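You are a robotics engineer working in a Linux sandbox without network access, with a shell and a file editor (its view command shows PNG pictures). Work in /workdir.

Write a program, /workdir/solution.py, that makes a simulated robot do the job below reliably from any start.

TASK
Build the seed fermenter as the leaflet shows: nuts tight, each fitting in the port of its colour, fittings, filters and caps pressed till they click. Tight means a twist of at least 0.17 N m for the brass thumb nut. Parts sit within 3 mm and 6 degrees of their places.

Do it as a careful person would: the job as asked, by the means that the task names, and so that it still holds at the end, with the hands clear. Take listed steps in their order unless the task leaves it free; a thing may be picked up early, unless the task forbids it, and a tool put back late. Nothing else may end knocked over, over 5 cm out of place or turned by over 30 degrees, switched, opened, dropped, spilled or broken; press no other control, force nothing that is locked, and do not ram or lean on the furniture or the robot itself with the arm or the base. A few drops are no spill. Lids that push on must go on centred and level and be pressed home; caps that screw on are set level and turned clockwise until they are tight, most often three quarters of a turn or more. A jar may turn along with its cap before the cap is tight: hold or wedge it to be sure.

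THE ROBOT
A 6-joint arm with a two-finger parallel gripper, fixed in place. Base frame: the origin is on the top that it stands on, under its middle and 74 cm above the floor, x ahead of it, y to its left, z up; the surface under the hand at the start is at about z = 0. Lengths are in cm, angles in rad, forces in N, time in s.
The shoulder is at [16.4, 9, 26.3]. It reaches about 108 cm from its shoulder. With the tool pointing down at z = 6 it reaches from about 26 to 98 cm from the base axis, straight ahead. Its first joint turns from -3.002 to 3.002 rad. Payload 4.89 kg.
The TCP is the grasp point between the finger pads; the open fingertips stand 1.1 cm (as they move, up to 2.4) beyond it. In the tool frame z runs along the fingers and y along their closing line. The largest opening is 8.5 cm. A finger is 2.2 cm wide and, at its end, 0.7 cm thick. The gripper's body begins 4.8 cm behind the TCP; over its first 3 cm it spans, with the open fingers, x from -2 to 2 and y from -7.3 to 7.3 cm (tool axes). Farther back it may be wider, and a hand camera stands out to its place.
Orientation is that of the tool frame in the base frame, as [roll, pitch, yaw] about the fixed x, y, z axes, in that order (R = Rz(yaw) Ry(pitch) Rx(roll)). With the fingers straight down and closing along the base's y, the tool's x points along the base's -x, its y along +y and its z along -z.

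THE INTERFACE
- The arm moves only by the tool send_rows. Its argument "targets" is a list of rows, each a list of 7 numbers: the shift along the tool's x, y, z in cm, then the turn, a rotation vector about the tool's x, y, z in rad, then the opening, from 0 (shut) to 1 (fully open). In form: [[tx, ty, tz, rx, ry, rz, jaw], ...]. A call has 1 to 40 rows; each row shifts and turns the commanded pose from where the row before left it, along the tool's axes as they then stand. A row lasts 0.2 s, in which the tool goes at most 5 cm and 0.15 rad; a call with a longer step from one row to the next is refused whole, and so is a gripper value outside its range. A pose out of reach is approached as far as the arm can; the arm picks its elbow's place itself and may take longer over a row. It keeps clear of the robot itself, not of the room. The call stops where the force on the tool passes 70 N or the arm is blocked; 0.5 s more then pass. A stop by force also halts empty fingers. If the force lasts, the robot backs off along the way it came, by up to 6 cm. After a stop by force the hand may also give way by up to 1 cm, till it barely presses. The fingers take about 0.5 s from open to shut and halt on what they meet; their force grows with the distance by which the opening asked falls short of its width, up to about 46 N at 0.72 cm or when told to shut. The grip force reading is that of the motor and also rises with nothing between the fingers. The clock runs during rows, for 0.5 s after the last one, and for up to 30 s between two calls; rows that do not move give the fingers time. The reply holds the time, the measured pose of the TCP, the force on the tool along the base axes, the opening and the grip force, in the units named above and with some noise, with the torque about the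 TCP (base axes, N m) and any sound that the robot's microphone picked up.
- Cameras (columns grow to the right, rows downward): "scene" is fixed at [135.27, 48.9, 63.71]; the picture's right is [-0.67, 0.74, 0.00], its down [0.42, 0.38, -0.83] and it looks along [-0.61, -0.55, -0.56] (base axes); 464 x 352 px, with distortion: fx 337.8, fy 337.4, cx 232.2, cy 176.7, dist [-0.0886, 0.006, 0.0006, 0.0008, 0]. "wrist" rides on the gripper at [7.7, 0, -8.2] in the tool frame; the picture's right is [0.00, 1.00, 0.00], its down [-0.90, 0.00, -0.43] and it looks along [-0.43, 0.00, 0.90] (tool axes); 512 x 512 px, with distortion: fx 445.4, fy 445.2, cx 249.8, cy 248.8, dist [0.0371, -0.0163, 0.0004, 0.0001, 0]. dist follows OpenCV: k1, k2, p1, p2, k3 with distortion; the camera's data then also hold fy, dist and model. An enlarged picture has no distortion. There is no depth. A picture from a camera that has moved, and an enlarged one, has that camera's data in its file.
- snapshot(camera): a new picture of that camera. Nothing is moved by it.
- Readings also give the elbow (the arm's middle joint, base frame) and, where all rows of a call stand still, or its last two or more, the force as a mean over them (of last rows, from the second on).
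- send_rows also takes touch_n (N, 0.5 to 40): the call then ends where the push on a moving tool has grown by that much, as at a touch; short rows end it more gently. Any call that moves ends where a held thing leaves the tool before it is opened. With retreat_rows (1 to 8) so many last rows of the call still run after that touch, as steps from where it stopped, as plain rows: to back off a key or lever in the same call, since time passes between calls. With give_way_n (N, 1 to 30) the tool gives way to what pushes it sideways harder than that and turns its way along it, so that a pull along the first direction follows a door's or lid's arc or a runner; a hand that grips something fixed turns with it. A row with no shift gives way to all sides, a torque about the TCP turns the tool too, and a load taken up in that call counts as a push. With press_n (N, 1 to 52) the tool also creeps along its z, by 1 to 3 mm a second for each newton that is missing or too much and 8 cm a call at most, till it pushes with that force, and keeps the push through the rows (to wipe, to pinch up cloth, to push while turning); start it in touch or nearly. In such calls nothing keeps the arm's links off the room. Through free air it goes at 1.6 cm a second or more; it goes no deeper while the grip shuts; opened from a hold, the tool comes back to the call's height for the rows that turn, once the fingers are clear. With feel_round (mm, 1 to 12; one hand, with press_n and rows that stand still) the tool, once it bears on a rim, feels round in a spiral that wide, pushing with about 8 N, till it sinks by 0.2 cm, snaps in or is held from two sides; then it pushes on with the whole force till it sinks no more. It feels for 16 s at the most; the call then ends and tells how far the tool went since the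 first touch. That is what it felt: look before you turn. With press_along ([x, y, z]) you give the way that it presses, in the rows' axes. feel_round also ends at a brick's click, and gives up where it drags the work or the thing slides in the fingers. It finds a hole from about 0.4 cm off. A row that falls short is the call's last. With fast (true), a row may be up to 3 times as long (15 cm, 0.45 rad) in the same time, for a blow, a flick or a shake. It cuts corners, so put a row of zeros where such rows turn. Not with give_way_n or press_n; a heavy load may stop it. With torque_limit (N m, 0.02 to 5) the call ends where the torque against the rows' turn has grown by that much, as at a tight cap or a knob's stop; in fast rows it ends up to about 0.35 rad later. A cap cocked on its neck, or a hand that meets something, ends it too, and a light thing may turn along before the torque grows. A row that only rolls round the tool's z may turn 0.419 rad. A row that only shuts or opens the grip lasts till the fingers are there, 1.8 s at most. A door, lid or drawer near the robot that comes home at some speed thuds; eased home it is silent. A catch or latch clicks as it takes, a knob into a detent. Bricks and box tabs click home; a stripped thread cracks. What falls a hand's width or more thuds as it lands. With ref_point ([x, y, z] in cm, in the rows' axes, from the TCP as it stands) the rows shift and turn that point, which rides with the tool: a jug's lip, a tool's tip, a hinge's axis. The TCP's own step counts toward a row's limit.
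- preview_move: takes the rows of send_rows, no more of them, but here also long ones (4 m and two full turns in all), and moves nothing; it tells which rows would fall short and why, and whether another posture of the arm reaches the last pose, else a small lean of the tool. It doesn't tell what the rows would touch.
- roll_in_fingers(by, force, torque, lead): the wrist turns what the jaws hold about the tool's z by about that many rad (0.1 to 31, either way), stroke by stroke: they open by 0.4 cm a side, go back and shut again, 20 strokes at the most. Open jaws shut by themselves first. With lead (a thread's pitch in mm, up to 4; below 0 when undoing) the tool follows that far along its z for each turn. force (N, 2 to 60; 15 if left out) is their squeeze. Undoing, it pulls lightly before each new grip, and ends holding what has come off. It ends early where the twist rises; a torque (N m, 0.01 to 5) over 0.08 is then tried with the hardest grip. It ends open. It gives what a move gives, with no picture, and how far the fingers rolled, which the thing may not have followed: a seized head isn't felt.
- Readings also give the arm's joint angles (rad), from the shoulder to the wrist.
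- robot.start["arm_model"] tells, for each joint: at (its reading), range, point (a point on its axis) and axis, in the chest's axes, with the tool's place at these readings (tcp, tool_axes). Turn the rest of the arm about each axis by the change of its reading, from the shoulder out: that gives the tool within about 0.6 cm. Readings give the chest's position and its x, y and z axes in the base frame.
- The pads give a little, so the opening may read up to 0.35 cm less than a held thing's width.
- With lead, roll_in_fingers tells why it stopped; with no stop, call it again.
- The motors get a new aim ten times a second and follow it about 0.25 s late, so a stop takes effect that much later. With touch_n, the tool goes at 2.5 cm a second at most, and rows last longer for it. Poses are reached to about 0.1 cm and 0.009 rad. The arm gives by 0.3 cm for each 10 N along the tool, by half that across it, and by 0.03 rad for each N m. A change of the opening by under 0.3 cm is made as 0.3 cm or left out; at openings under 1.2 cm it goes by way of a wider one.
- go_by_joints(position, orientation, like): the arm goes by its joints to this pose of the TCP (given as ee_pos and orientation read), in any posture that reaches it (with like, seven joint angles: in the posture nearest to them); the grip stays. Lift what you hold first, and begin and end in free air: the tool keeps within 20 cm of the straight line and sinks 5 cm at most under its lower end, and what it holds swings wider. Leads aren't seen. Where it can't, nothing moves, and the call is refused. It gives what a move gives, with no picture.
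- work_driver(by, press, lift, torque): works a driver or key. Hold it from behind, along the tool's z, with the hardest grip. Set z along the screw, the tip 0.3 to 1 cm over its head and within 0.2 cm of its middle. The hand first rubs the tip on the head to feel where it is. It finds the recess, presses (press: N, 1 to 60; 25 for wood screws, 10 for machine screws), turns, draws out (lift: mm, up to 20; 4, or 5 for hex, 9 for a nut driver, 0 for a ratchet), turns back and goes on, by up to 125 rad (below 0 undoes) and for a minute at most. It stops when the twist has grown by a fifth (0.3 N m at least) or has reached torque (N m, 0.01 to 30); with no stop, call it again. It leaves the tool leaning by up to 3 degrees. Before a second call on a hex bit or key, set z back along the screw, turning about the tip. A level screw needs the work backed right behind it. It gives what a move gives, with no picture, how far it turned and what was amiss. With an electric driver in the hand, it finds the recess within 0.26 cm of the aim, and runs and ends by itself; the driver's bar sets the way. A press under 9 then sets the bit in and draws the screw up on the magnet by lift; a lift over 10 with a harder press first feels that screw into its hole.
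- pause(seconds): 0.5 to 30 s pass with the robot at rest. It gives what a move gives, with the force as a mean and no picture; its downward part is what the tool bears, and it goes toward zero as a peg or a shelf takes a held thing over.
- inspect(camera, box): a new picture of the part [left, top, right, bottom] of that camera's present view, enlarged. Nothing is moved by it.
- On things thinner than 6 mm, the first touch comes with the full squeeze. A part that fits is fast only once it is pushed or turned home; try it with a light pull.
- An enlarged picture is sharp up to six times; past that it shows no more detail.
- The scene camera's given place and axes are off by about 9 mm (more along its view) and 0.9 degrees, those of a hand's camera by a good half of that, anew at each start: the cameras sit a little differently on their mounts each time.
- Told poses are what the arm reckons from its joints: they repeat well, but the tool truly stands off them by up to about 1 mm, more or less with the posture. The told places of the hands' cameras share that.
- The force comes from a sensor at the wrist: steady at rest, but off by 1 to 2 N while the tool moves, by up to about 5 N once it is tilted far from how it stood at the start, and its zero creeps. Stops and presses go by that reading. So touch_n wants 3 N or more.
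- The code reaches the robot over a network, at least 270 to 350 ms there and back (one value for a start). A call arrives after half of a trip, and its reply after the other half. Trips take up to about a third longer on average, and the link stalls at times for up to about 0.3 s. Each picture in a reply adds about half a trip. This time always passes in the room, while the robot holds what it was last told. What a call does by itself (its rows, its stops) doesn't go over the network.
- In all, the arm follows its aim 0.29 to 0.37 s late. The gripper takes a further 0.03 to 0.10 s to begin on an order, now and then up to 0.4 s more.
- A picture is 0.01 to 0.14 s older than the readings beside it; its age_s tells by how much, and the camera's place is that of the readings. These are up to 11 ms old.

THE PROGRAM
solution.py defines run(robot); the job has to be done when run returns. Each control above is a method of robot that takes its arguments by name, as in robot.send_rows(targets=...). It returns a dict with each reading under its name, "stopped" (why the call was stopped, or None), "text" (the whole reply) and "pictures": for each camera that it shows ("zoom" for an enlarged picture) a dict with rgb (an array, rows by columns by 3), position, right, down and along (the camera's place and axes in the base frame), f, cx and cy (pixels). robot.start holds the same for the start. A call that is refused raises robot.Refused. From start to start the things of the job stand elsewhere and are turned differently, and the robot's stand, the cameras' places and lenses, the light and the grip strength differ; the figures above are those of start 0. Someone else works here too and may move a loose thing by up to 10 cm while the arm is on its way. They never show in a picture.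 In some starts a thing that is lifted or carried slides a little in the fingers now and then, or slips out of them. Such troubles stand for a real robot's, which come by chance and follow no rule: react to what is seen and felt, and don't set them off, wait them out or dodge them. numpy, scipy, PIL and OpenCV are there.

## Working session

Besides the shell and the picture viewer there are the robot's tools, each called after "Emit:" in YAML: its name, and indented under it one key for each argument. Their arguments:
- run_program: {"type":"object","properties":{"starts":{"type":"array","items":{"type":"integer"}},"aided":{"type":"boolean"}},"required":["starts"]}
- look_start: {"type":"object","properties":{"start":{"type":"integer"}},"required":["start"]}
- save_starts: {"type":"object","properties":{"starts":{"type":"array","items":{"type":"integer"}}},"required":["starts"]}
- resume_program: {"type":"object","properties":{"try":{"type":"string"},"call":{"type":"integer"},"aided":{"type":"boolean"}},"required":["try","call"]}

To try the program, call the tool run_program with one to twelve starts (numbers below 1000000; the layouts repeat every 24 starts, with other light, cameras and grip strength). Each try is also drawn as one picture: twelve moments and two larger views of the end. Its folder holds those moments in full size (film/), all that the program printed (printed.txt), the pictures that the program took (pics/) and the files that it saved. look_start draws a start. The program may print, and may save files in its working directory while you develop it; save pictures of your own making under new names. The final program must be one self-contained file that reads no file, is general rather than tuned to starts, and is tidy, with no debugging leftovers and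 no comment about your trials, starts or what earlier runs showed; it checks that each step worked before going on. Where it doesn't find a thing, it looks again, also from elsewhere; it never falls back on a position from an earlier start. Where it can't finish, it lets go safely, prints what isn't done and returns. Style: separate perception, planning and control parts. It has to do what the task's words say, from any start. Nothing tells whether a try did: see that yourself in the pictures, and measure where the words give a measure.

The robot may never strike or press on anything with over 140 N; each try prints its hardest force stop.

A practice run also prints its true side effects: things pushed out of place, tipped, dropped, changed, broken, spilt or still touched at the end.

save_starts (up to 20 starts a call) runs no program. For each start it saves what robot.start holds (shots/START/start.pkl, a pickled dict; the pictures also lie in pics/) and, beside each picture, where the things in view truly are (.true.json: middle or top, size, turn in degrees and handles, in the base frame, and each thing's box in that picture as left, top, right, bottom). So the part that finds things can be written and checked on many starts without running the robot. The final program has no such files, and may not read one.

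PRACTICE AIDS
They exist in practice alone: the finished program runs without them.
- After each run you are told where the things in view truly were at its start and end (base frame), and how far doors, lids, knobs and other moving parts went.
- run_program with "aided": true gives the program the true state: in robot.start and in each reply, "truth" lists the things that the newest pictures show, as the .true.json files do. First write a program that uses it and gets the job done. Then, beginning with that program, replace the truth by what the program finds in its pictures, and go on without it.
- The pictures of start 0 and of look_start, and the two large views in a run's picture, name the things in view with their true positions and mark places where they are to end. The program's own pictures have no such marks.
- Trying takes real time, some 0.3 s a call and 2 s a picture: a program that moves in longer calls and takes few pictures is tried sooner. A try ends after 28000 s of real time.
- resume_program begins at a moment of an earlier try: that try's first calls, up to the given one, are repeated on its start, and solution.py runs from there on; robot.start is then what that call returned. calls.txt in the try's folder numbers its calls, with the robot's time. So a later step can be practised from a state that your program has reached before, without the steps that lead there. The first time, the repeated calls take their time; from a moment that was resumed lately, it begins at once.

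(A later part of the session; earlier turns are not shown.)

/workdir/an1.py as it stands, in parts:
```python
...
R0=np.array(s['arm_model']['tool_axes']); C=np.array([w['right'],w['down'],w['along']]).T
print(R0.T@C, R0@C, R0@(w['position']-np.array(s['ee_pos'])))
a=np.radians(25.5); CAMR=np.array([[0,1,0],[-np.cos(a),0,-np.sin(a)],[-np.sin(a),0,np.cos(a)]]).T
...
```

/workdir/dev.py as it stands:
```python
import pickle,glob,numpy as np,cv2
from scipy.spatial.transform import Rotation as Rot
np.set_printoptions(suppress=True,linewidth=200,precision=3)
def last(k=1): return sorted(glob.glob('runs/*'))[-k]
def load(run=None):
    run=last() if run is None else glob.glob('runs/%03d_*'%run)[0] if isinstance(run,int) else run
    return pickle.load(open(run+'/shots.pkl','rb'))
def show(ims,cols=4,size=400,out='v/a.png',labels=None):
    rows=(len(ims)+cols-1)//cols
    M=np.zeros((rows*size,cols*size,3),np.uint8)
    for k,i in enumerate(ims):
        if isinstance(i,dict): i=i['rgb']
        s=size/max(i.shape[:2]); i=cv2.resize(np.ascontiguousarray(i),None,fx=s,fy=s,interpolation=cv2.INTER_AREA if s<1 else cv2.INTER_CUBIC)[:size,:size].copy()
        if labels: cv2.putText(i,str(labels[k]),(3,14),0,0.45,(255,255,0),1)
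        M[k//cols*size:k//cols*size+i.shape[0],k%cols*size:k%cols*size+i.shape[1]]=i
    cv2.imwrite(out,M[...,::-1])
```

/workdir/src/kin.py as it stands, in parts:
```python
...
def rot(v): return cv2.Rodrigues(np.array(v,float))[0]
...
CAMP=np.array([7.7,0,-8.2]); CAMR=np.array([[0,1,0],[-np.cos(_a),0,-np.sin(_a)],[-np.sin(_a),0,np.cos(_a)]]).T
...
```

Emit:
run_program:
  starts: [0]

```text
start 0: the program ran to its end; ended at 138 s after 109 calls; force stops 0; side effects: none; picture: runs/009_start0/film.png
truly, at the start (base frame, cm): fermenter vessel middle [72.0, -1.3, 7.5], turned 172.0 degrees; steel turbine middle [92.5, 2.4, 1.2], turned 173.0 degrees; white spacer sleeve middle [85.9, 1.9, 1.0], turned -148.0 degrees; teal impeller middle [97.8, 8.9, 1.2], turned 157.0 degrees; red seal ring middle [110.8, -2.2, 0.6], turned -161.0 degrees; beige head plate middle [93.1, -10.7, 1.7], turned -179.0 degrees; purple spindle cap middle [97.9, 0.1, 0.7], turned -149.0 degrees; brass thumb nut middle [63.8, 12.2, 0.9], turned -179.0 degrees; brass thumb nut middle [50.7, -6.5, 0.9], turned -173.0 degrees; brass thumb nut middle [41.4, -2.5, 0.9], turned -144.0 degrees; red acidity probe middle [39.3, -18.7, 7.1], turned 169.0 degrees; blue oxygen probe middle [56.6, -22.0, 7.1], turned 169.0 degrees; yellow temperature sensor middle [43.6, -19.5, 7.0], turned 169.0 degrees; green air sparger middle [34.9, -17.9, 7.5], turned 169.0 degrees; orange sample pipe middle [52.2, -21.2, 7.0], turned 169.0 degrees; black blanking bung middle [60.9, -22.8, 9.8], turned 169.0 degrees
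truly, at the end (base frame, cm): fermenter vessel middle [72.0, -1.3, 7.5], turned 172.0 degrees; steel turbine middle [92.5, 2.4, 1.2], turned 173.0 degrees; white spacer sleeve middle [85.9, 1.9, 1.0], turned -148.0 degrees; teal impeller middle [97.8, 8.9, 1.2], turned 157.0 degrees; red seal ring middle [110.8, -2.2, 0.6], turned -161.0 degrees; beige head plate middle [93.1, -10.7, 1.7], turned -179.0 degrees; purple spindle cap middle [97.9, 0.1, 0.7], turned -149.0 degrees; brass thumb nut middle [63.8, 12.2, 0.9], turned -179.0 degrees; brass thumb nut middle [50.7, -6.5, 0.9], turned -173.0 degrees; brass thumb nut middle [41.4, -2.5, 0.9], turned -144.0 degrees; red acidity probe middle [39.3, -18.7, 7.1], turned 169.0 degrees; blue oxygen probe middle [56.6, -22.0, 7.1], turned 169.0 degrees; yellow temperature sensor middle [43.6, -19.5, 7.0], turned 169.0 degrees; green air sparger middle [34.9, -17.9, 7.5], turned 169.0 degrees; orange sample pipe middle [52.2, -21.2, 7.0], turned 169.0 degrees; black blanking bung middle [60.9, -22.8, 9.8], turned 169.0 degrees
```

```bash
cd /workdir; cat $(ls -d runs/* | tail -1)/log.txt; python3 -c "
from dev import *
S=load(); print(last(),len(S))
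idx=[0,1,2,3,6,7,12,13,14,17,18,21,22,25,26,29,44,45,46,47,48,49,50,51,52]
show([S[i] for i in idx if i<len(S)],5,340,labels=[f'{i} '+S[i]['tag'] for i in idx if i<len(S)])
"
```

```text
runs/009_start0 54
```

View /workdir/v/a.png

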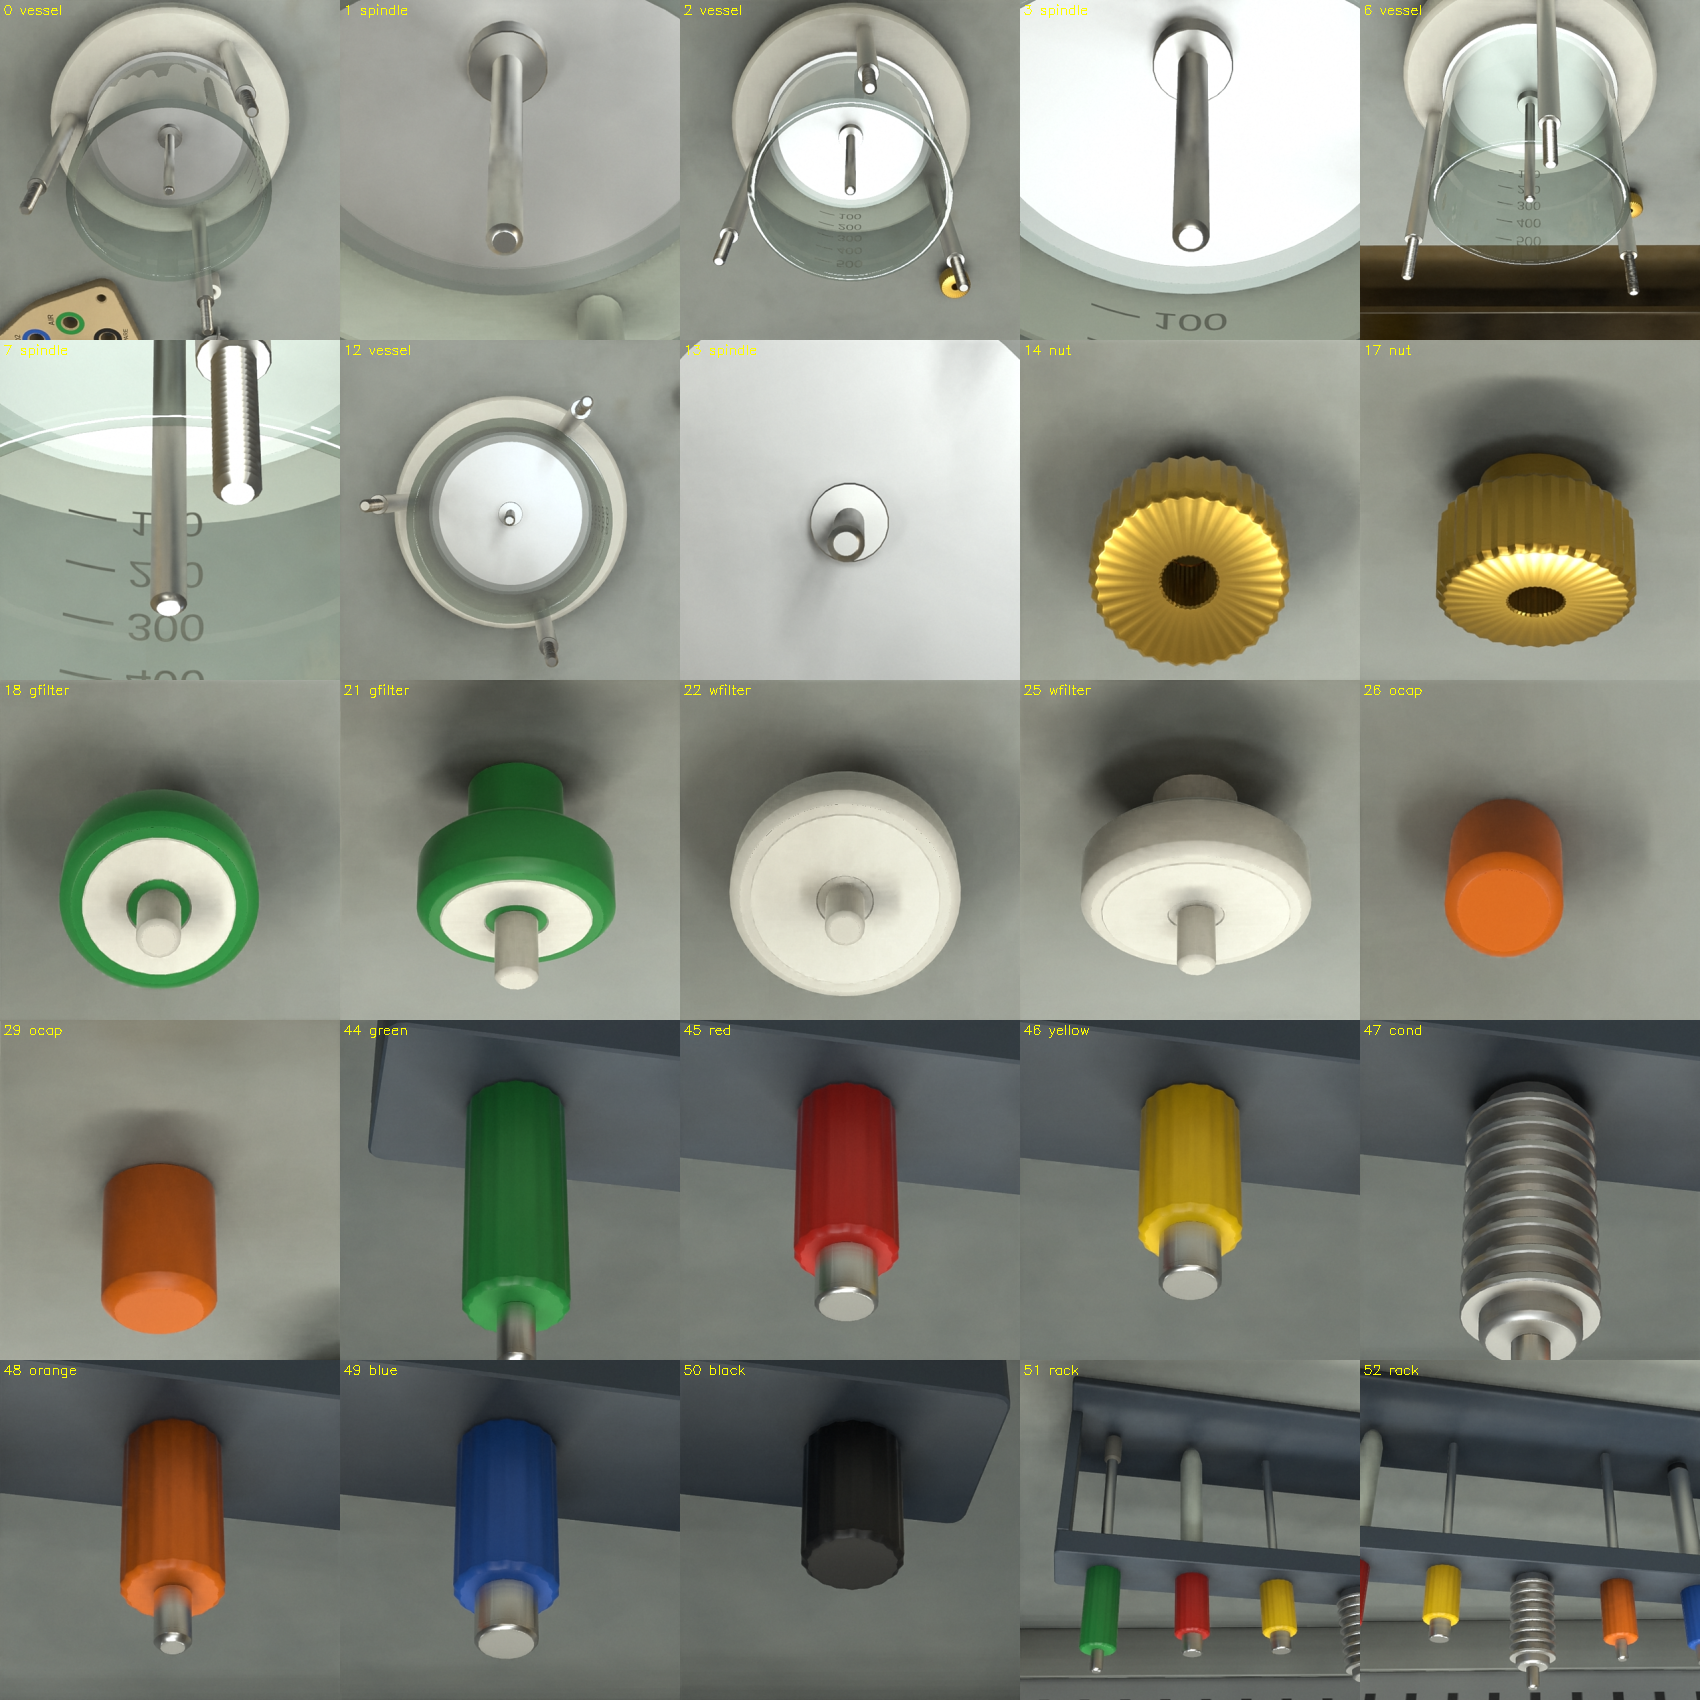

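```bash
cd /workdir; cat > src/vis.py <<'E'
class Shape:
    """Upright bodies of revolution (x, y, outline of (radius, height)) with drawn circles (x, y, z, radius)."""

    def __init__(self, bodies, marks=(), lines=(), blockers=()):
        self.bodies = [(x, y, np.array(o, float)) for x, y, o in bodies]
        self.blockers = self.bodies + [(x, y, np.array(o, float)) for x, y, o in blockers]
        self.circles = list(marks) + [(x, y, z, r) for x, y, o in self.bodies for r, z in o if r > 0]
        self.lines = [(np.array(a, float), np.array(b, float)) for a, b in lines]

    def edges(self, eye, gap):
        """Points and tangents of the edges that an eye at this place in the shape's frame can see."""
        points, tangents, ids = [], [], []
        for k, (x, y, z, r) in enumerate(self.circles):
            a = np.linspace(0, 2 * np.pi, int(np.clip(2 * np.pi * r / gap, 14, 100)), endpoint=False)
            points.append(np.c_[x + r * np.cos(a), y + r * np.sin(a), z + 0 * a])
            tangents.append(np.c_[-np.sin(a), np.cos(a), 0 * a])
            ids.append(np.full(len(a), k))
        lines = list(self.lines)
        for x, y, outline in self.bodies:
            far, toward = np.hypot(eye[0] - x, eye[1] - y), np.arctan2(eye[1] - y, eye[0] - x)
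            for (r0, z0), (r1, z1) in zip(outline, outline[1:]):
                if z1 - z0 < 0.15:
                    continue
                c = (r0 + (r1 - r0) / (z1 - z0) * (eye[2] - z0)) / max(far, 1e-6)
                for a in (toward + np.arccos(c), toward - np.arccos(c)) if abs(c) < 0.98 else ():
                    lines.append((np.array([x + r0 * np.cos(a), y + r0 * np.sin(a), z0]),
                                  np.array([x + r1 * np.cos(a), y + r1 * np.sin(a), z1])))
        for k, (a, b) in enumerate(lines):
            length = np.linalg.norm(b - a)
            n = int(np.clip(length / gap, 1, 40))
            points.append(a + (b - a) * ((np.arange(n) + 0.5) / n)[:, None])
            tangents.append(np.tile((b - a) / length, (n, 1)))
            ids.append(np.full(n, len(self.circles) + k))
        points, tangents, ids = np.vstack(points), np.vstack(tangents), np.concatenate(ids)
        seen = ~self.hides(points, eye)
        self.ids = ids[seen]
        return points[seen], tangents[seen]

    def hides(self, points, eye, margin=-0.012):
        """Which points lie behind the shape's bodies, these grown by the margin."""
        ray = eye - points
        hidden = np.zeros(len(points), bool)
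        rz = np.where(abs(ray[:, 2]) < 1e-6, 1e-6, ray[:, 2])
        flat = np.maximum(ray[:, 0] ** 2 + ray[:, 1] ** 2, 1e-9)
        for x, y, outline in self.blockers:
            dx, dy = points[:, 0] - x, points[:, 1] - y
            nearest = -(dx * ray[:, 0] + dy * ray[:, 1]) / flat
            for (r0, z0), (r1, z1) in zip(outline, outline[1:]):
                if z1 - z0 < 0.03:
                    continue
                ta, tb = (z0 - margin - points[:, 2]) / rz, (z1 + margin - points[:, 2]) / rz
                lo, hi = np.maximum(np.minimum(ta, tb), 0), np.minimum(np.maximum(ta, tb), 1)
                for t in (np.clip(nearest, lo, hi), lo, hi):
                    r = r0 + (r1 - r0) * np.clip((points[:, 2] + t * rz - z0) / (z1 - z0), 0, 1) + margin
                    hidden |= (lo < hi) & (np.hypot(dx + t * ray[:, 0], dy + t * ray[:, 1]) < r)
        return hidden


def frame(R=np.eye(3), p=(0, 0, 0)):
    T = np.eye(4)
    T[:3, :3], T[:3, 3] = R, p
    return T


def apply(T, points):
    return np.asarray(points, float) @ T[:3, :3].T + T[:3, 3]


def nudge(v):
    return frame(rot(v[3:6]), v[:3])


MOUNT = frame(CAMR, CAMP)


class View:
    """An undistorted picture of the wrist camera, with the tool's pose when it was taken."""

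    def __init__(self, picture, opening):
        self.rgb, self.opening = picture['rgb'], opening
        self.f, self.centre = picture['f'], np.array([picture['cx'], picture['cy']])
        axes = Rot.from_matrix(np.array([picture['right'], picture['down'], picture['along']]).T).as_matrix()
        self.tool = frame(axes, picture['position']) @ np.linalg.inv(MOUNT)
        self.size = np.array(self.rgb.shape[1::-1])
        self._layers = {}

    def pixels(self, in_camera):
        return in_camera[..., :2] / np.maximum(in_camera[..., 2:], 0.1) * self.f + self.centre

    def layer(self, blur):
        """Edge tensor (strength, cos 2a, sin 2a parts) at this blur, and the strength of the grain."""
        if blur not in self._layers:
            image = cv2.GaussianBlur(np.sqrt(self.rgb.astype(np.float32) + 8) * 22, (0, 0), blur)
            gx, gy = cv2.Sobel(image, -1, 1, 0, scale=0.125), cv2.Sobel(image, -1, 0, 1, scale=0.125)
            xx, yy, xy = (gx * gx).mean(2), (gy * gy).mean(2), (gx * gy).mean(2)
            floor = max(9 * float(np.percentile((xx + yy)[::3, ::3], 40)), (1.2 / blur) ** 2)
            self._layers[blur] = np.dstack([xx + yy, xx - yy, 2 * xy]), floor
        return self._layers[blur]


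def sample(image, at):
    at = at.astype(np.float32)
    return cv2.remap(image, at[..., 0], at[..., 1], cv2.INTER_LINEAR, borderMode=cv2.BORDER_CONSTANT)


class Sight:
    """A shape's edges in one view; place(x) gives the shape's pose in the camera for the unknowns x."""

    def __init__(self, view, shape, place, veil=None):
        self.view, self.shape, self.place, self.veil = view, shape, place, veil

    def linearise(self, x):
        T, view = self.place(x), self.view
        eye = np.linalg.inv(T)[:3, 3]
        points, tangents = self.shape.edges(eye, 7 * np.linalg.norm(eye) / view.f)
        seen = apply(T, points)
        at = view.pixels(seen)
        keep = (at > 3).all(1) & (at < view.size - 4).all(1) & (seen[:, 2] > 1)
        if self.veil is not None:
            keep &= ~self.veil(seen)
        self.ids = self.shape.ids[keep]
        self.points, self.at = points[keep], at[keep]
        along = view.pixels(apply(T, self.points + 0.01 * tangents[keep])) - self.at
        self.normal = along[:, ::-1] * [1, -1] / np.maximum(np.linalg.norm(along, axis=1), 1e-9)[:, None]
        self.scale = view.f / np.maximum(seen[keep, 2], 1)
        self.slope = np.stack([(view.pixels(apply(self.place(x + d), self.points)) - self.at) / 1e-4
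                               for d in 1e-4 * np.eye(len(x))], 2)
        nx, ny = self.normal.T
        self.double = np.c_[nx * nx - ny * ny, 2 * nx * ny].astype(np.float32)
        return len(self.at)

    def agreement(self, steps, width):
        """For each trial step of the unknowns, how well edges of the right direction lie within width (cm)."""
        pixels = width * np.median(self.scale)
        tensor, floor = self.view.layer(1.2)
        field = cv2.GaussianBlur(tensor[..., 1:] / (tensor[..., :1] + floor), (0, 0), max(pixels, 0.5))
        pick = slice(None, None, len(self.at) // 400 + 1)
        scores = []
        for part in np.array_split(steps, len(steps) // 4000 + 1):
            at = self.at[pick] + np.einsum('nik,mk->mni', self.slope[pick], part)
            scores.append((sample(field, at) * self.double[pick]).sum(2).mean(1))
        return np.concatenate(scores)

    def offsets(self, width):
        """Distance (pixels) from each edge point to the picture's best edge within about width (cm), and its worth."""
        reach = max(2.5 * width * np.median(self.scale), 3)
        tensor, floor = self.view.layer(1.2 if reach < 16 else 2.4)
        s = np.linspace(-reach, reach, int(np.clip(3 * reach, 15, 61)))
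        t = sample(tensor, self.at[:, None] + s[None, :, None] * self.normal[:, None])
        power = (t[..., 1:] * self.double[:, None]).sum(2)
        strength = np.sqrt(np.maximum(power, 0))
        left, mid, right = strength[:, :-2], strength[:, 1:-1], strength[:, 2:]
        worth = np.where((mid >= left) & (mid > right), mid ** 2 / (t[:, 1:-1, 0] + floor), 0)
        best = np.argmax(worth * mid ** 0.5 * np.exp(-0.5 * (2.5 * s[1:-1] / reach) ** 2), 1)
        rows = np.arange(len(best))
        a, b, c = left[rows, best], mid[rows, best], right[rows, best]
        shift = np.clip(0.5 * (a - c) / np.minimum(a - 2 * b + c, -1e-6), -0.5, 0.5)
        return s[1:-1][best] + shift * (s[1] - s[0]), np.clip(2 * worth[rows, best] - 0.5, 0, 1)


def refine(sights, x, spread, widths=(0.08, 0.05, 0.03, 0.02, 0.015), anchor=None):
    """Robust least squares on edge distances. Returns the unknowns and the share of the edges that was found."""
    x = np.array(x, float)
    anchor = x.copy() if anchor is None else anchor
    prior = np.diag(1 / np.array(spread, float) ** 2)
    for width in widths:
        rows, gaps, worths, limits = [], [], [], []
        for sight in sights:
            if sight.linearise(x):
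                offset, worth = sight.offsets(width)
                sight.offset, sight.worth = offset, worth
                rows.append(np.einsum('ni,nik->nk', sight.normal, sight.slope) / sight.scale[:, None])
                gaps.append(offset / sight.scale)
                worths.append(worth)
                limits.append(np.maximum(width, 1.0 / sight.scale))
        if not rows:
            return x, 0.0
        A, gap, worth, limit = np.vstack(rows), np.concatenate(gaps), np.concatenate(worths), np.concatenate(limits)
        step = np.zeros(len(x))
        for _ in range(4):
            weight = worth / (1 + ((gap - A @ step) / limit) ** 2) ** 2 / (3 * limit) ** 2
            step = np.linalg.solve(A.T @ (A * weight[:, None]) + prior, A.T @ (weight * gap) + prior @ (anchor - x))
        x += step
    return x, float(np.mean(worth * (abs(gap - A @ step) < 1.3 * limit)))


def search(sight, x, spans, count=12):
    """Best of a grid of the unknowns round x; spans gives each one's half range."""
    x = np.array(x, float)
    spans = np.array(spans, float)
    for _ in range(3):
        if not sight.linearise(x):
            break
        pace = np.sqrt((np.einsum('ni,nik->nk', sight.normal, sight.slope) ** 2).mean(0)) / np.median(sight.scale)
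        width = max((spans * pace).max() / count, 0.01)
        axes = [np.linspace(-s, s, 2 * int(np.ceil(s * p / width)) + 1) for s, p in zip(spans, pace)]
        steps = np.stack(np.meshgrid(*axes), -1).reshape(-1, len(x))
        x += steps[np.argmax(sight.agreement(steps, 0.7 * width))]
        if width < 0.03:
            break
        spans = np.minimum(spans, 2.5 * width / np.maximum(pace, 1e-6))
    return x
E
cat >> dev.py <<'E'
import os
_cwd=os.getcwd(); os.chdir('/tmp')
for f in ('kin','vis'): exec(open(f'/workdir/src/{f}.py').read())
os.chdir(_cwd)
def overlay(sights,x=None,col=None):
    im=sights[0].view.rgb.copy(); im=cv2.resize(im,None,fx=2,fy=2,interpolation=cv2.INTER_CUBIC)
    for s in sights:
        if x is not None:
            if not s.linearise(x): continue
            s.offset,s.worth=s.offsets(0.02)
        for u,o,w,sc in zip(s.at,s.offset,s.worth,s.scale):
            cv2.circle(im,tuple(np.round((u*2+0.5)*8).astype(int)),14,(0,255,0) if w>0.3 and abs(o)<max(1.3,0.02*sc) else (255,0,255),-1,cv2.LINE_AA,3)
    return im
E
cat > cal1.py <<'E'
from dev import *
S=load(7); V=[View(s,8.5) for s in S if s['tag']=='plate']
def plate(d):
    Rp,ro,ri,Rs,rs,rb,hb,rbh=d
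    m=[]
    for k in range(6):
        c=Rp*np.cos(k*np.pi/3),Rp*np.sin(k*np.pi/3); m+=[(*c,0,ro),(*c,0,ri)]
    for k in range(3):
        t=np.radians(90+120*k); m+=[(Rs*np.cos(t),Rs*np.sin(t),0,rs)]
    return Shape([(0,0,[(rb,0),(rb,hb)])],m+[(0,0,hb,rbh)])
def place(v): return lambda x: np.linalg.inv(v.tool@MOUNT@nudge(x[4:10]))@frame(rot([0,0,x[3]]),x[:3])
# colour centroids first
cols={'g':(55,80,0),'b':(100,120,1),'r':(170,184,2),'y':(22,32,3)}
obs=[]
for i,v in enumerate(V):
    h=cv2.cvtColor(v.rgb,cv2.COLOR_RGB2HSV).astype(int)
    for n,(a,b,k) in cols.items():
        m=((h[...,0]-a)%180<=b-a)&(h[...,1]>(150 if n=='y' else 100))&(h[...,2]>60)
        cs=cv2.findContours(m.astype(np.uint8),0,1)[0]; c=max(cs,key=cv2.contourArea); e=cv2.fitEllipse(c)
        if cv2.contourArea(c)>0.9*np.pi/4*e[1][0]*e[1][1]: obs.append((i,k,np.array(e[0]),e[1]))
from scipy.optimize import least_squares
def res(x):
    return np.concatenate([V[i].pixels(apply(place(V[i])(x),[x[10]*np.cos(k*np.pi/3),x[10]*np.sin(k*np.pi/3),0]))-u for i,k,u,e in obs])
r=least_squares(res,[93.1,-10.7,1.2,np.radians(181),0,0,0,0,0,0,3],loss='soft_l1'); print(len(obs),r.x,np.std(r.fun)); x=r.x
print([round(max(e)/2/V[i].f*apply(place(V[i])(x),[x[10]*np.cos(k*np.pi/3),x[10]*np.sin(k*np.pi/3),0])[2],3) for i,k,u,e in obs][:8])
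pickle.dump(x[4:10],open('mount0.pkl','wb'))
# rectify
v=V[11]; T=place(v)(x); g=np.stack(np.meshgrid(np.arange(-8,8,.02),np.arange(-8,8,.02),[0]),-1)[:,:,0]
im=sample(v.rgb,v.pixels(apply(T,g)))
for k in range(0,800,50): im[k,::4]=0; im[::4,k]=0
cv2.imwrite('v/a.png',im[::-1,:,::-1])
E
python3 cal1.py
```

```text
45 [93.209 -9.898  1.26   3.153  0.209 -0.133  0.154  0.009 -0.006  0.006  3.532] 0.3009612260985332
[np.float64(1.174), np.float64(1.183), np.float64(1.17), np.float64(1.208), np.float64(1.176), np.float64(1.186), np.float64(1.166), np.float64(1.176)]
```

View /workdir/v/a.png

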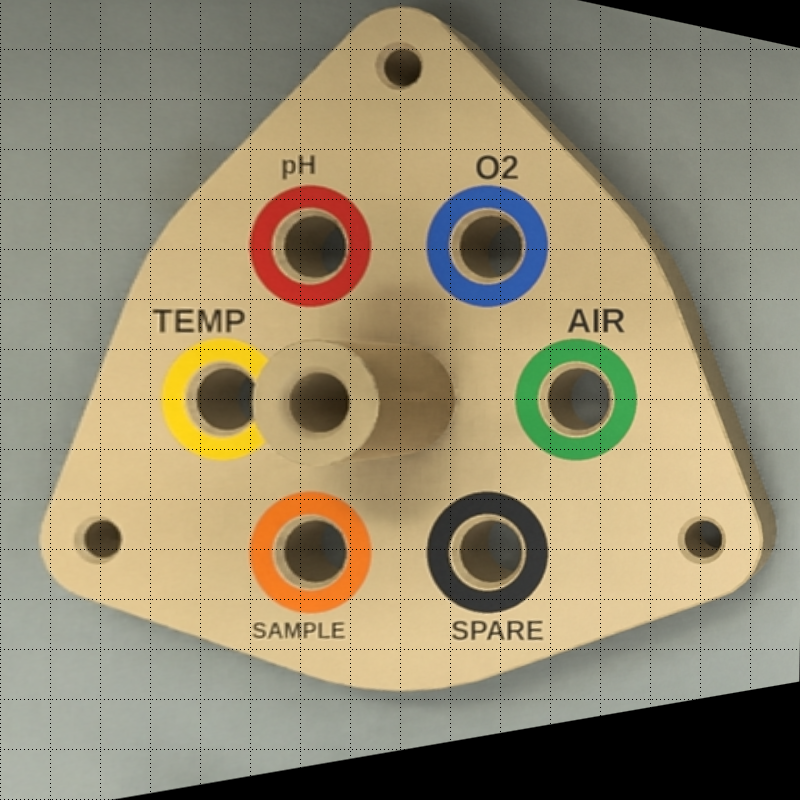

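```bash
cd /workdir; cat >> dev.py <<'E'
from scipy.optimize import least_squares
def fit_dims(views,make,dims,place,x,spread,free=None,widths=(0.1,0.06,0.04,0.025,0.015,0.015),veil=None):
    """dev: fit pose x and dims (dict)."""
    names=[k for k in dims if free is None or k in free]; d=dict(dims); x=np.array(x,float); x0=x.copy()
    for w in widths:
        sh=make(**d); rows=[];gaps=[];wo=[]; sights=[]
        for v in views:
            s=Sight(v,sh,place(v),veil(v) if veil else None); sights.append(s)
            if not s.linearise(x): continue
            s.offset,s.worth=s.offsets(w); T=s.place(x); eye=np.linalg.inv(T)[:3,3]; gap=7*np.linalg.norm(eye)/v.f
            cols=[]
            for n in names:
                sh2=make(**{**d,n:d[n]+1e-4}); sh2.hides=lambda p,e:np.zeros(len(p),bool); sh1=make(**d); sh1.hides=sh2.hides
                P1,_=sh1.edges(eye,gap); P2,_=sh2.edges(eye,gap)
                if len(P1)!=len(P2): cols.append(np.zeros(len(s.at))); continue
                from scipy.spatial import cKDTree
                j=cKDTree(P1).query(s.points)[1]
                cols.append(((v.pixels(apply(T,P2[j]))-v.pixels(apply(T,P1[j])))*s.normal).sum(1)/1e-4)
            rows.append(np.c_[np.einsum('ni,nik->nk',s.normal,s.slope),np.array(cols).reshape(len(names),len(s.at)).T]/s.scale[:,None]); gaps.append(s.offset/s.scale); wo.append(s.worth)
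        A,g,wo=np.vstack(rows),np.concatenate(gaps),np.concatenate(wo); st=np.zeros(A.shape[1])
        pr=np.diag(1/np.r_[spread,[0.1]*len(names)]**2); an=np.r_[x0-x,[dims[n]-d[n] for n in names]]
        for _ in range(5):
            W=wo/(1+((g-A@st)/w)**2)**2/(3*w)**2; st=np.linalg.solve(A.T@(A*W[:,None])+pr,A.T@(W*g)+pr@an)
        x+=st[:len(x)]
        for n,e in zip(names,st[len(x):]): d[n]+=e
    return x,{k:round(float(v),3) for k,v in d.items()},sights,float(np.mean(wo*(abs(g-A@st)<0.02)))
E
cat > cal2.py <<'E'
from dev import *
S=load(7); V=[View(s,8.5) for s in S if s['tag']=='plate']
def plate(Rp,ro,ri,Rs,ang,rs,rb,hb,rbh):
    m=[]
    for k in range(6):
        c=Rp*np.cos(k*np.pi/3),Rp*np.sin(k*np.pi/3); m+=[(*c,0,ro),(*c,0,ri)]
    for t in (np.pi/2,np.pi/2+ang,np.pi/2-ang): m+=[(Rs*np.cos(t),Rs*np.sin(t),-0.08,rs)]
    return Shape([(0,0,[(rb,0),(rb,hb)])],m+[(0,0,hb-0.1,rbh)])
def place(v): return lambda x: np.diag([1+x[10],1+x[10],1,1])@np.linalg.inv(v.tool@MOUNT@nudge(x[4:10]))@frame(rot([0,0,x[3]]),x[:3])
for sf in (1e-6,0.02):
    x,d,s,q=fit_dims(V,plate,dict(Rp=3.53,ro=1.2,ri=.75,Rs=6.63,ang=2.007,rs=.37,rb=1.1,hb=2.2,rbh=.55),place,[93.209,-9.898,1.26,3.153,0.209,-0.133,0.154,0.009,-0.006,0.006,0],[1,1,1,1,1,1,1,.1,.1,.1,sf])
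    np.set_printoptions(precision=4); print(x,d,q)
    if sf<1e-3: pickle.dump(x[4:10],open('mount0.pkl','wb'))
    if sf<1e-3:
      for v in V:
        y,q=refine([Sight(v,plate(**d),lambda y:place(v)(np.r_[y[:2],x[2],y[2],x[4:]]))],x[[0,1,3]],[1,1,1]); print((y-x[[0,1,3]])*10,round(q,2))
show([overlay([s[i]]) for i in (0,11)],2,800)
E
time python3 cal2.py
```

```text
[93.2093 -9.9036  1.2897  3.1527  0.1906 -0.1698  0.2651  0.0078 -0.0056  0.0067 -0.    ] {'Rp': 3.509, 'ro': 1.198, 'ri': 0.772, 'Rs': 6.608, 'ang': 2.006, 'rs': 0.367, 'rb': 1.094, 'hb': 2.166, 'rbh': 0.55} 0.8304599523544312
[ 0.0664 -0.1256 -0.0027] 0.96
[ 0.1149 -0.1482 -0.0002] 0.93
[-0.0676  0.0662 -0.0046] 0.97
[ 0.0958 -0.0652  0.0011] 0.95
[-0.0378  0.0808  0.0018] 0.94
[ 0.1265  0.0402 -0.0036] 0.92
[-0.0561 -0.0285  0.002 ] 0.89
[-0.1329  0.0642 -0.0027] 0.96
[-0.0548 -0.0276  0.0014] 0.93
[ 0.0028  0.0522 -0.0051] 0.93
[ 0.1797 -0.0162 -0.0062] 0.95
[-0.0844 -0.047   0.0004] 0.93
[93.2096 -9.8933  1.2991  3.1528  0.197  -0.1672  0.3339  0.0082 -0.0059  0.0067 -0.0154] {'Rp': 3.555, 'ro': 1.213, 'ri': 0.782, 'Rs': 6.691, 'ang': 2.006, 'rs': 0.372, 'rb': 1.109, 'hb': 2.188, 'rbh': 0.55} 0.8451372981071472
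real	0m2.879s
user	0m4.196s
sys	0m0.128s
```

View /workdir/v/a.png

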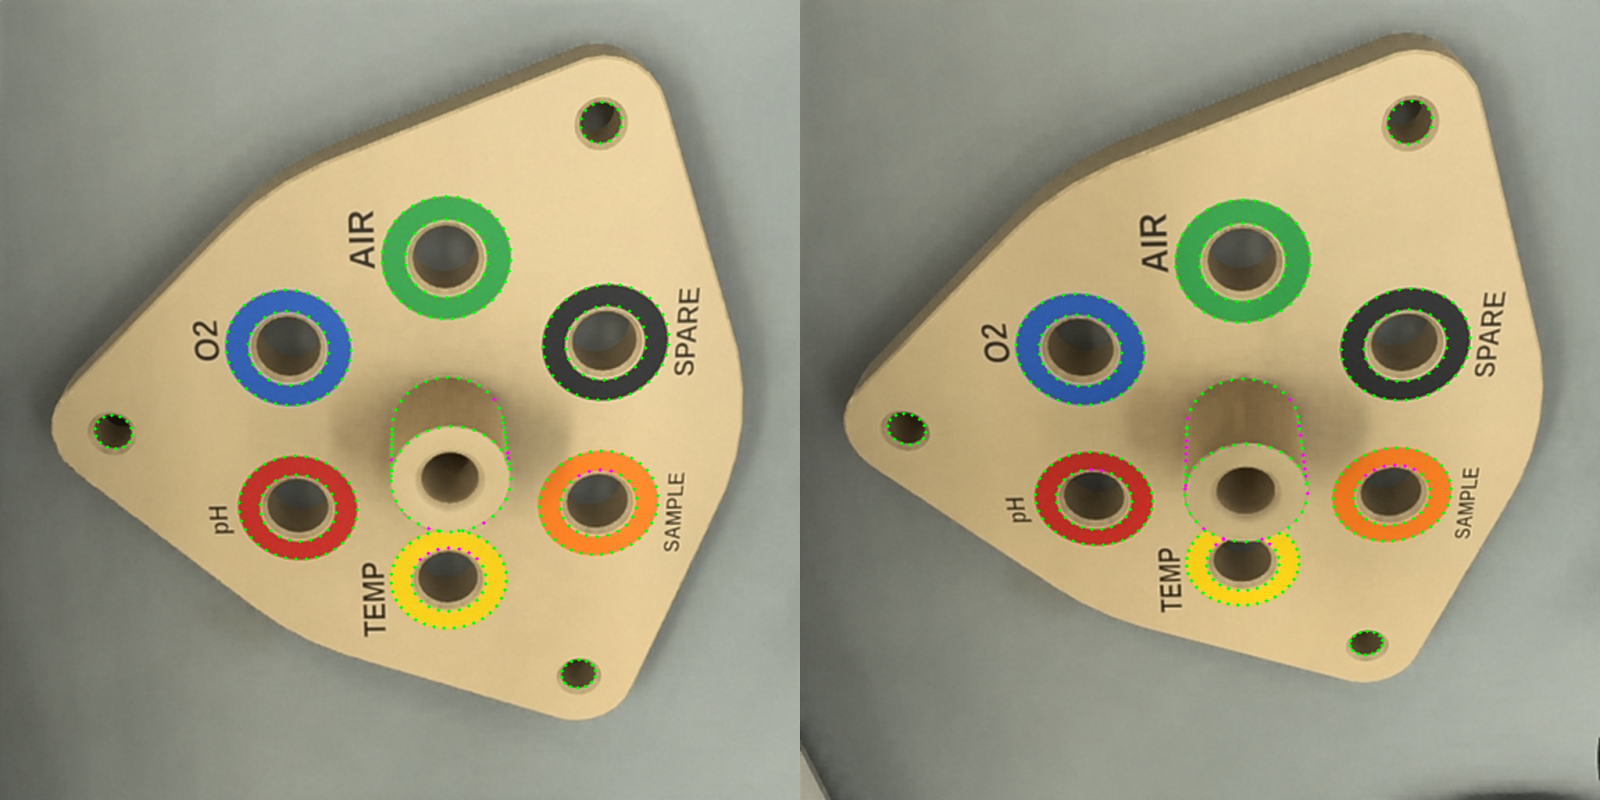

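```bash
cd /workdir; python3 - <<'E'
s=open('src/vis.py').read()
s=s.replace("""        seen = ~self.hides(points, eye)
""","""        seen = ~self.hides(points + np.outer(ids < self.drawn, [0, 0, 0.12]), eye)
""").replace("""        self.circles = list(marks) +""","""        self.drawn = len(marks)
        self.circles = list(marks) +""")
open('src/vis.py','w').write(s)
E
cat > cal3.py <<'E'
from dev import *
import sys
M=MOUNT@nudge(pickle.load(open('mount0.pkl','rb')))
S=load(7)[:36]+load(9)
def place(v): return lambda x: np.linalg.inv(v.tool@M)@frame(np.eye(3),x[:3])
def tube(r,h,c,rh,rc): return Shape([(0,0,[(r,0.05),(r,h-c)])],[(0,0,h-.1,rh)])
def hub(r,h,c,rh,rd,zd): return Shape([(0,0,[(r,zd),(r,h-c)]),(0,0,[(rd,zd-.05),(rd,zd)])],[(0,0,h-.1,rh)])
def cap(r,h,c,rt): return Shape([(0,0,[(r,0.05),(r,h-c),(rt,h)])])
def ring(ro,z0,z1,ri,rk,h): return Shape([],[(0,0,z0,ro),(0,0,z1,ro),(0,0,h,ri),(0,0,0,rk)])
def nut(rn,z0,r,z1,h,rh): return Shape([(0,0,[(rn,0.03),(rn,z0),(r,z0),(r,z1)])],[(0,0,h,rh)])
def filt(rn,z0,r,z1,h,rw,ri,rp,hp): return Shape([(0,0,[(rn,0.03),(rn,z0),(r,z0),(r,z1),(rp,h),(rp,hp)])],[(0,0,h,rw),(0,0,h,ri)])
def fitting(z0,r,z1,rp,hp): return Shape([(0,0,[(r,z0),(r,z1),(rp,z1+.08),(rp,hp)])])
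def bung(z0,r,z1): return Shape([(0,0,[(r,z0),(r,z1)])])
J={'sleeve':(tube,dict(r=.72,h=2.,c=.03,rh=.3,rc=.42),[85.9,1.9],['r','h','rh']),
'turbine':(hub,dict(r=.72,h=2.4,c=.03,rh=.3,rd=1.45,zd=1.2),[92.5,2.4],['r','h','rh','rd','zd']),
'impeller':(tube,dict(r=.72,h=2.4,c=.03,rh=.3,rc=.42),[97.8,8.9],['r','h','rh']),
'pcap':(cap,dict(r=.75,h=1.4,c=.12,rt=.6),[97.9,.1],None),
'ring':(ring,dict(ro=5.35,z0=.7,z1=1.1,ri=4.25,rk=4.25,h=1.2),[110.8,-2.2],None),
'nut':(nut,dict(rn=.75,z0=.6,r=1.17,z1=1.6,h=1.7,rh=.33),[50.7,-6.5],None),
'gfilter':(filt,dict(rn=.65,z0=1,r=1.3,z1=1.9,h=2.1,rw=1,ri=.43,rp=.27,hp=2.9),[56.9,7.2],None),
'wfilter':(filt,dict(rn=.65,z0=1,r=1.7,z1=1.9,h=2.1,rw=1.4,ri=.43,rp=.27,hp=2.9),[49.4,3.4],None),
'ocap':(cap,dict(r=.62,h=1.4,c=.12,rt=.5),[54.1,12.4],None),
'green':(fitting,dict(z0=9.5,r=.83,z1=13.1,rp=.27,hp=14.1),[34.9,-17.9],None),
'red':(fitting,dict(z0=9.5,r=.83,z1=12.2,rp=.5,hp=13.0),[39.3,-18.7],None),
'yellow':(fitting,dict(z0=9.5,r=.83,z1=11.8,rp=.5,hp=12.6),[43.6,-19.5],None),
'orange':(fitting,dict(z0=9.5,r=.83,z1=12.1,rp=.27,hp=13.1),[52.2,-21.2],None),
'blue':(fitting,dict(z0=9.5,r=.83,z1=12.2,rp=.5,hp=13.0),[56.6,-22],None),
'black':(bung,dict(z0=9.5,r=.83,z1=11.5),[60.9,-22.8],None),
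}
ims=[]
for n,(mk,d,xy,free) in J.items():
    V=[View(s,8.5) for s in S if s['tag']==n]
    if n=='pcap': V=V[1:]
    x=search(Sight(V[0],mk(**d),place(V[0])),[*xy,0.08],[.6,.6,0])
    x,d,s,q=fit_dims(V,mk,d,place,x,[1,1,1e-4],free)
    print(n,x,d,round(q,2)); ims.append(overlay([s[-1]]))
show(ims,5,340)
E
python3 cal3.py
```

```text
sleeve [85.982  1.702  0.08 ] {'r': 0.751, 'h': 2.01, 'c': 0.03, 'rh': 0.332, 'rc': 0.42} 0.66
turbine [92.575  2.235  0.08 ] {'r': 0.75, 'h': 2.402, 'c': 0.03, 'rh': 0.334, 'rd': 1.483, 'zd': 1.264} 0.79
impeller [98.108  8.613  0.08 ] {'r': 0.751, 'h': 2.41, 'c': 0.03, 'rh': 0.332, 'rc': 0.42} 0.76
pcap [98.003 -0.069  0.08 ] {'r': 0.747, 'h': 1.418, 'c': 0.099, 'rt': 0.628} 0.82
ring [110.998  -2.339   0.08 ] {'ro': 5.365, 'z0': 0.693, 'z1': 1.095, 'ri': 4.308, 'rk': 4.313, 'h': 1.098} 0.63
nut [50.844 -6.614  0.08 ] {'rn': 0.808, 'z0': 0.598, 'r': 1.195, 'z1': 1.551, 'h': 1.628, 'rh': 0.356} 0.73
gfilter [57.048  7.079  0.08 ] {'rn': 0.654, 'z0': 1.165, 'r': 1.3, 'z1': 1.895, 'h': 2.055, 'rw': 0.999, 'ri': 0.415, 'rp': 0.282, 'hp': 2.898} 0.77
wfilter [49.528  3.31   0.08 ] {'rn': 0.701, 'z0': 1.19, 'r': 1.704, 'z1': 1.9, 'h': 2.071, 'rw': 1.374, 'ri': 0.427, 'rp': 0.277, 'hp': 2.902} 0.9
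ocap [54.121 12.106  0.08 ] {'r': 0.624, 'h': 1.52, 'c': 0.036, 'rt': 0.616} 0.47
green [ 35.027 -18.099   0.08 ] {'z0': 9.49, 'r': 0.847, 'z1': 13.053, 'rp': 0.299, 'hp': 14.1} 0.77
red [ 39.37  -18.879   0.08 ] {'z0': 9.475, 'r': 0.846, 'z1': 12.103, 'rp': 0.5, 'hp': 13.005} 0.72
yellow [ 43.691 -19.716   0.08 ] {'z0': 9.481, 'r': 0.85, 'z1': 11.695, 'rp': 0.499, 'hp': 12.605} 0.72
orange [ 52.338 -21.332   0.08 ] {'z0': 9.461, 'r': 0.849, 'z1': 12.089, 'rp': 0.301, 'hp': 13.091} 0.76
blue [ 56.671 -22.138   0.08 ] {'z0': 9.459, 'r': 0.856, 'z1': 12.104, 'rp': 0.501, 'hp': 13.012} 0.65
black [ 60.962 -22.972   0.08 ] {'z0': 9.474, 'r': 0.817, 'z1': 11.5} 0.51
```

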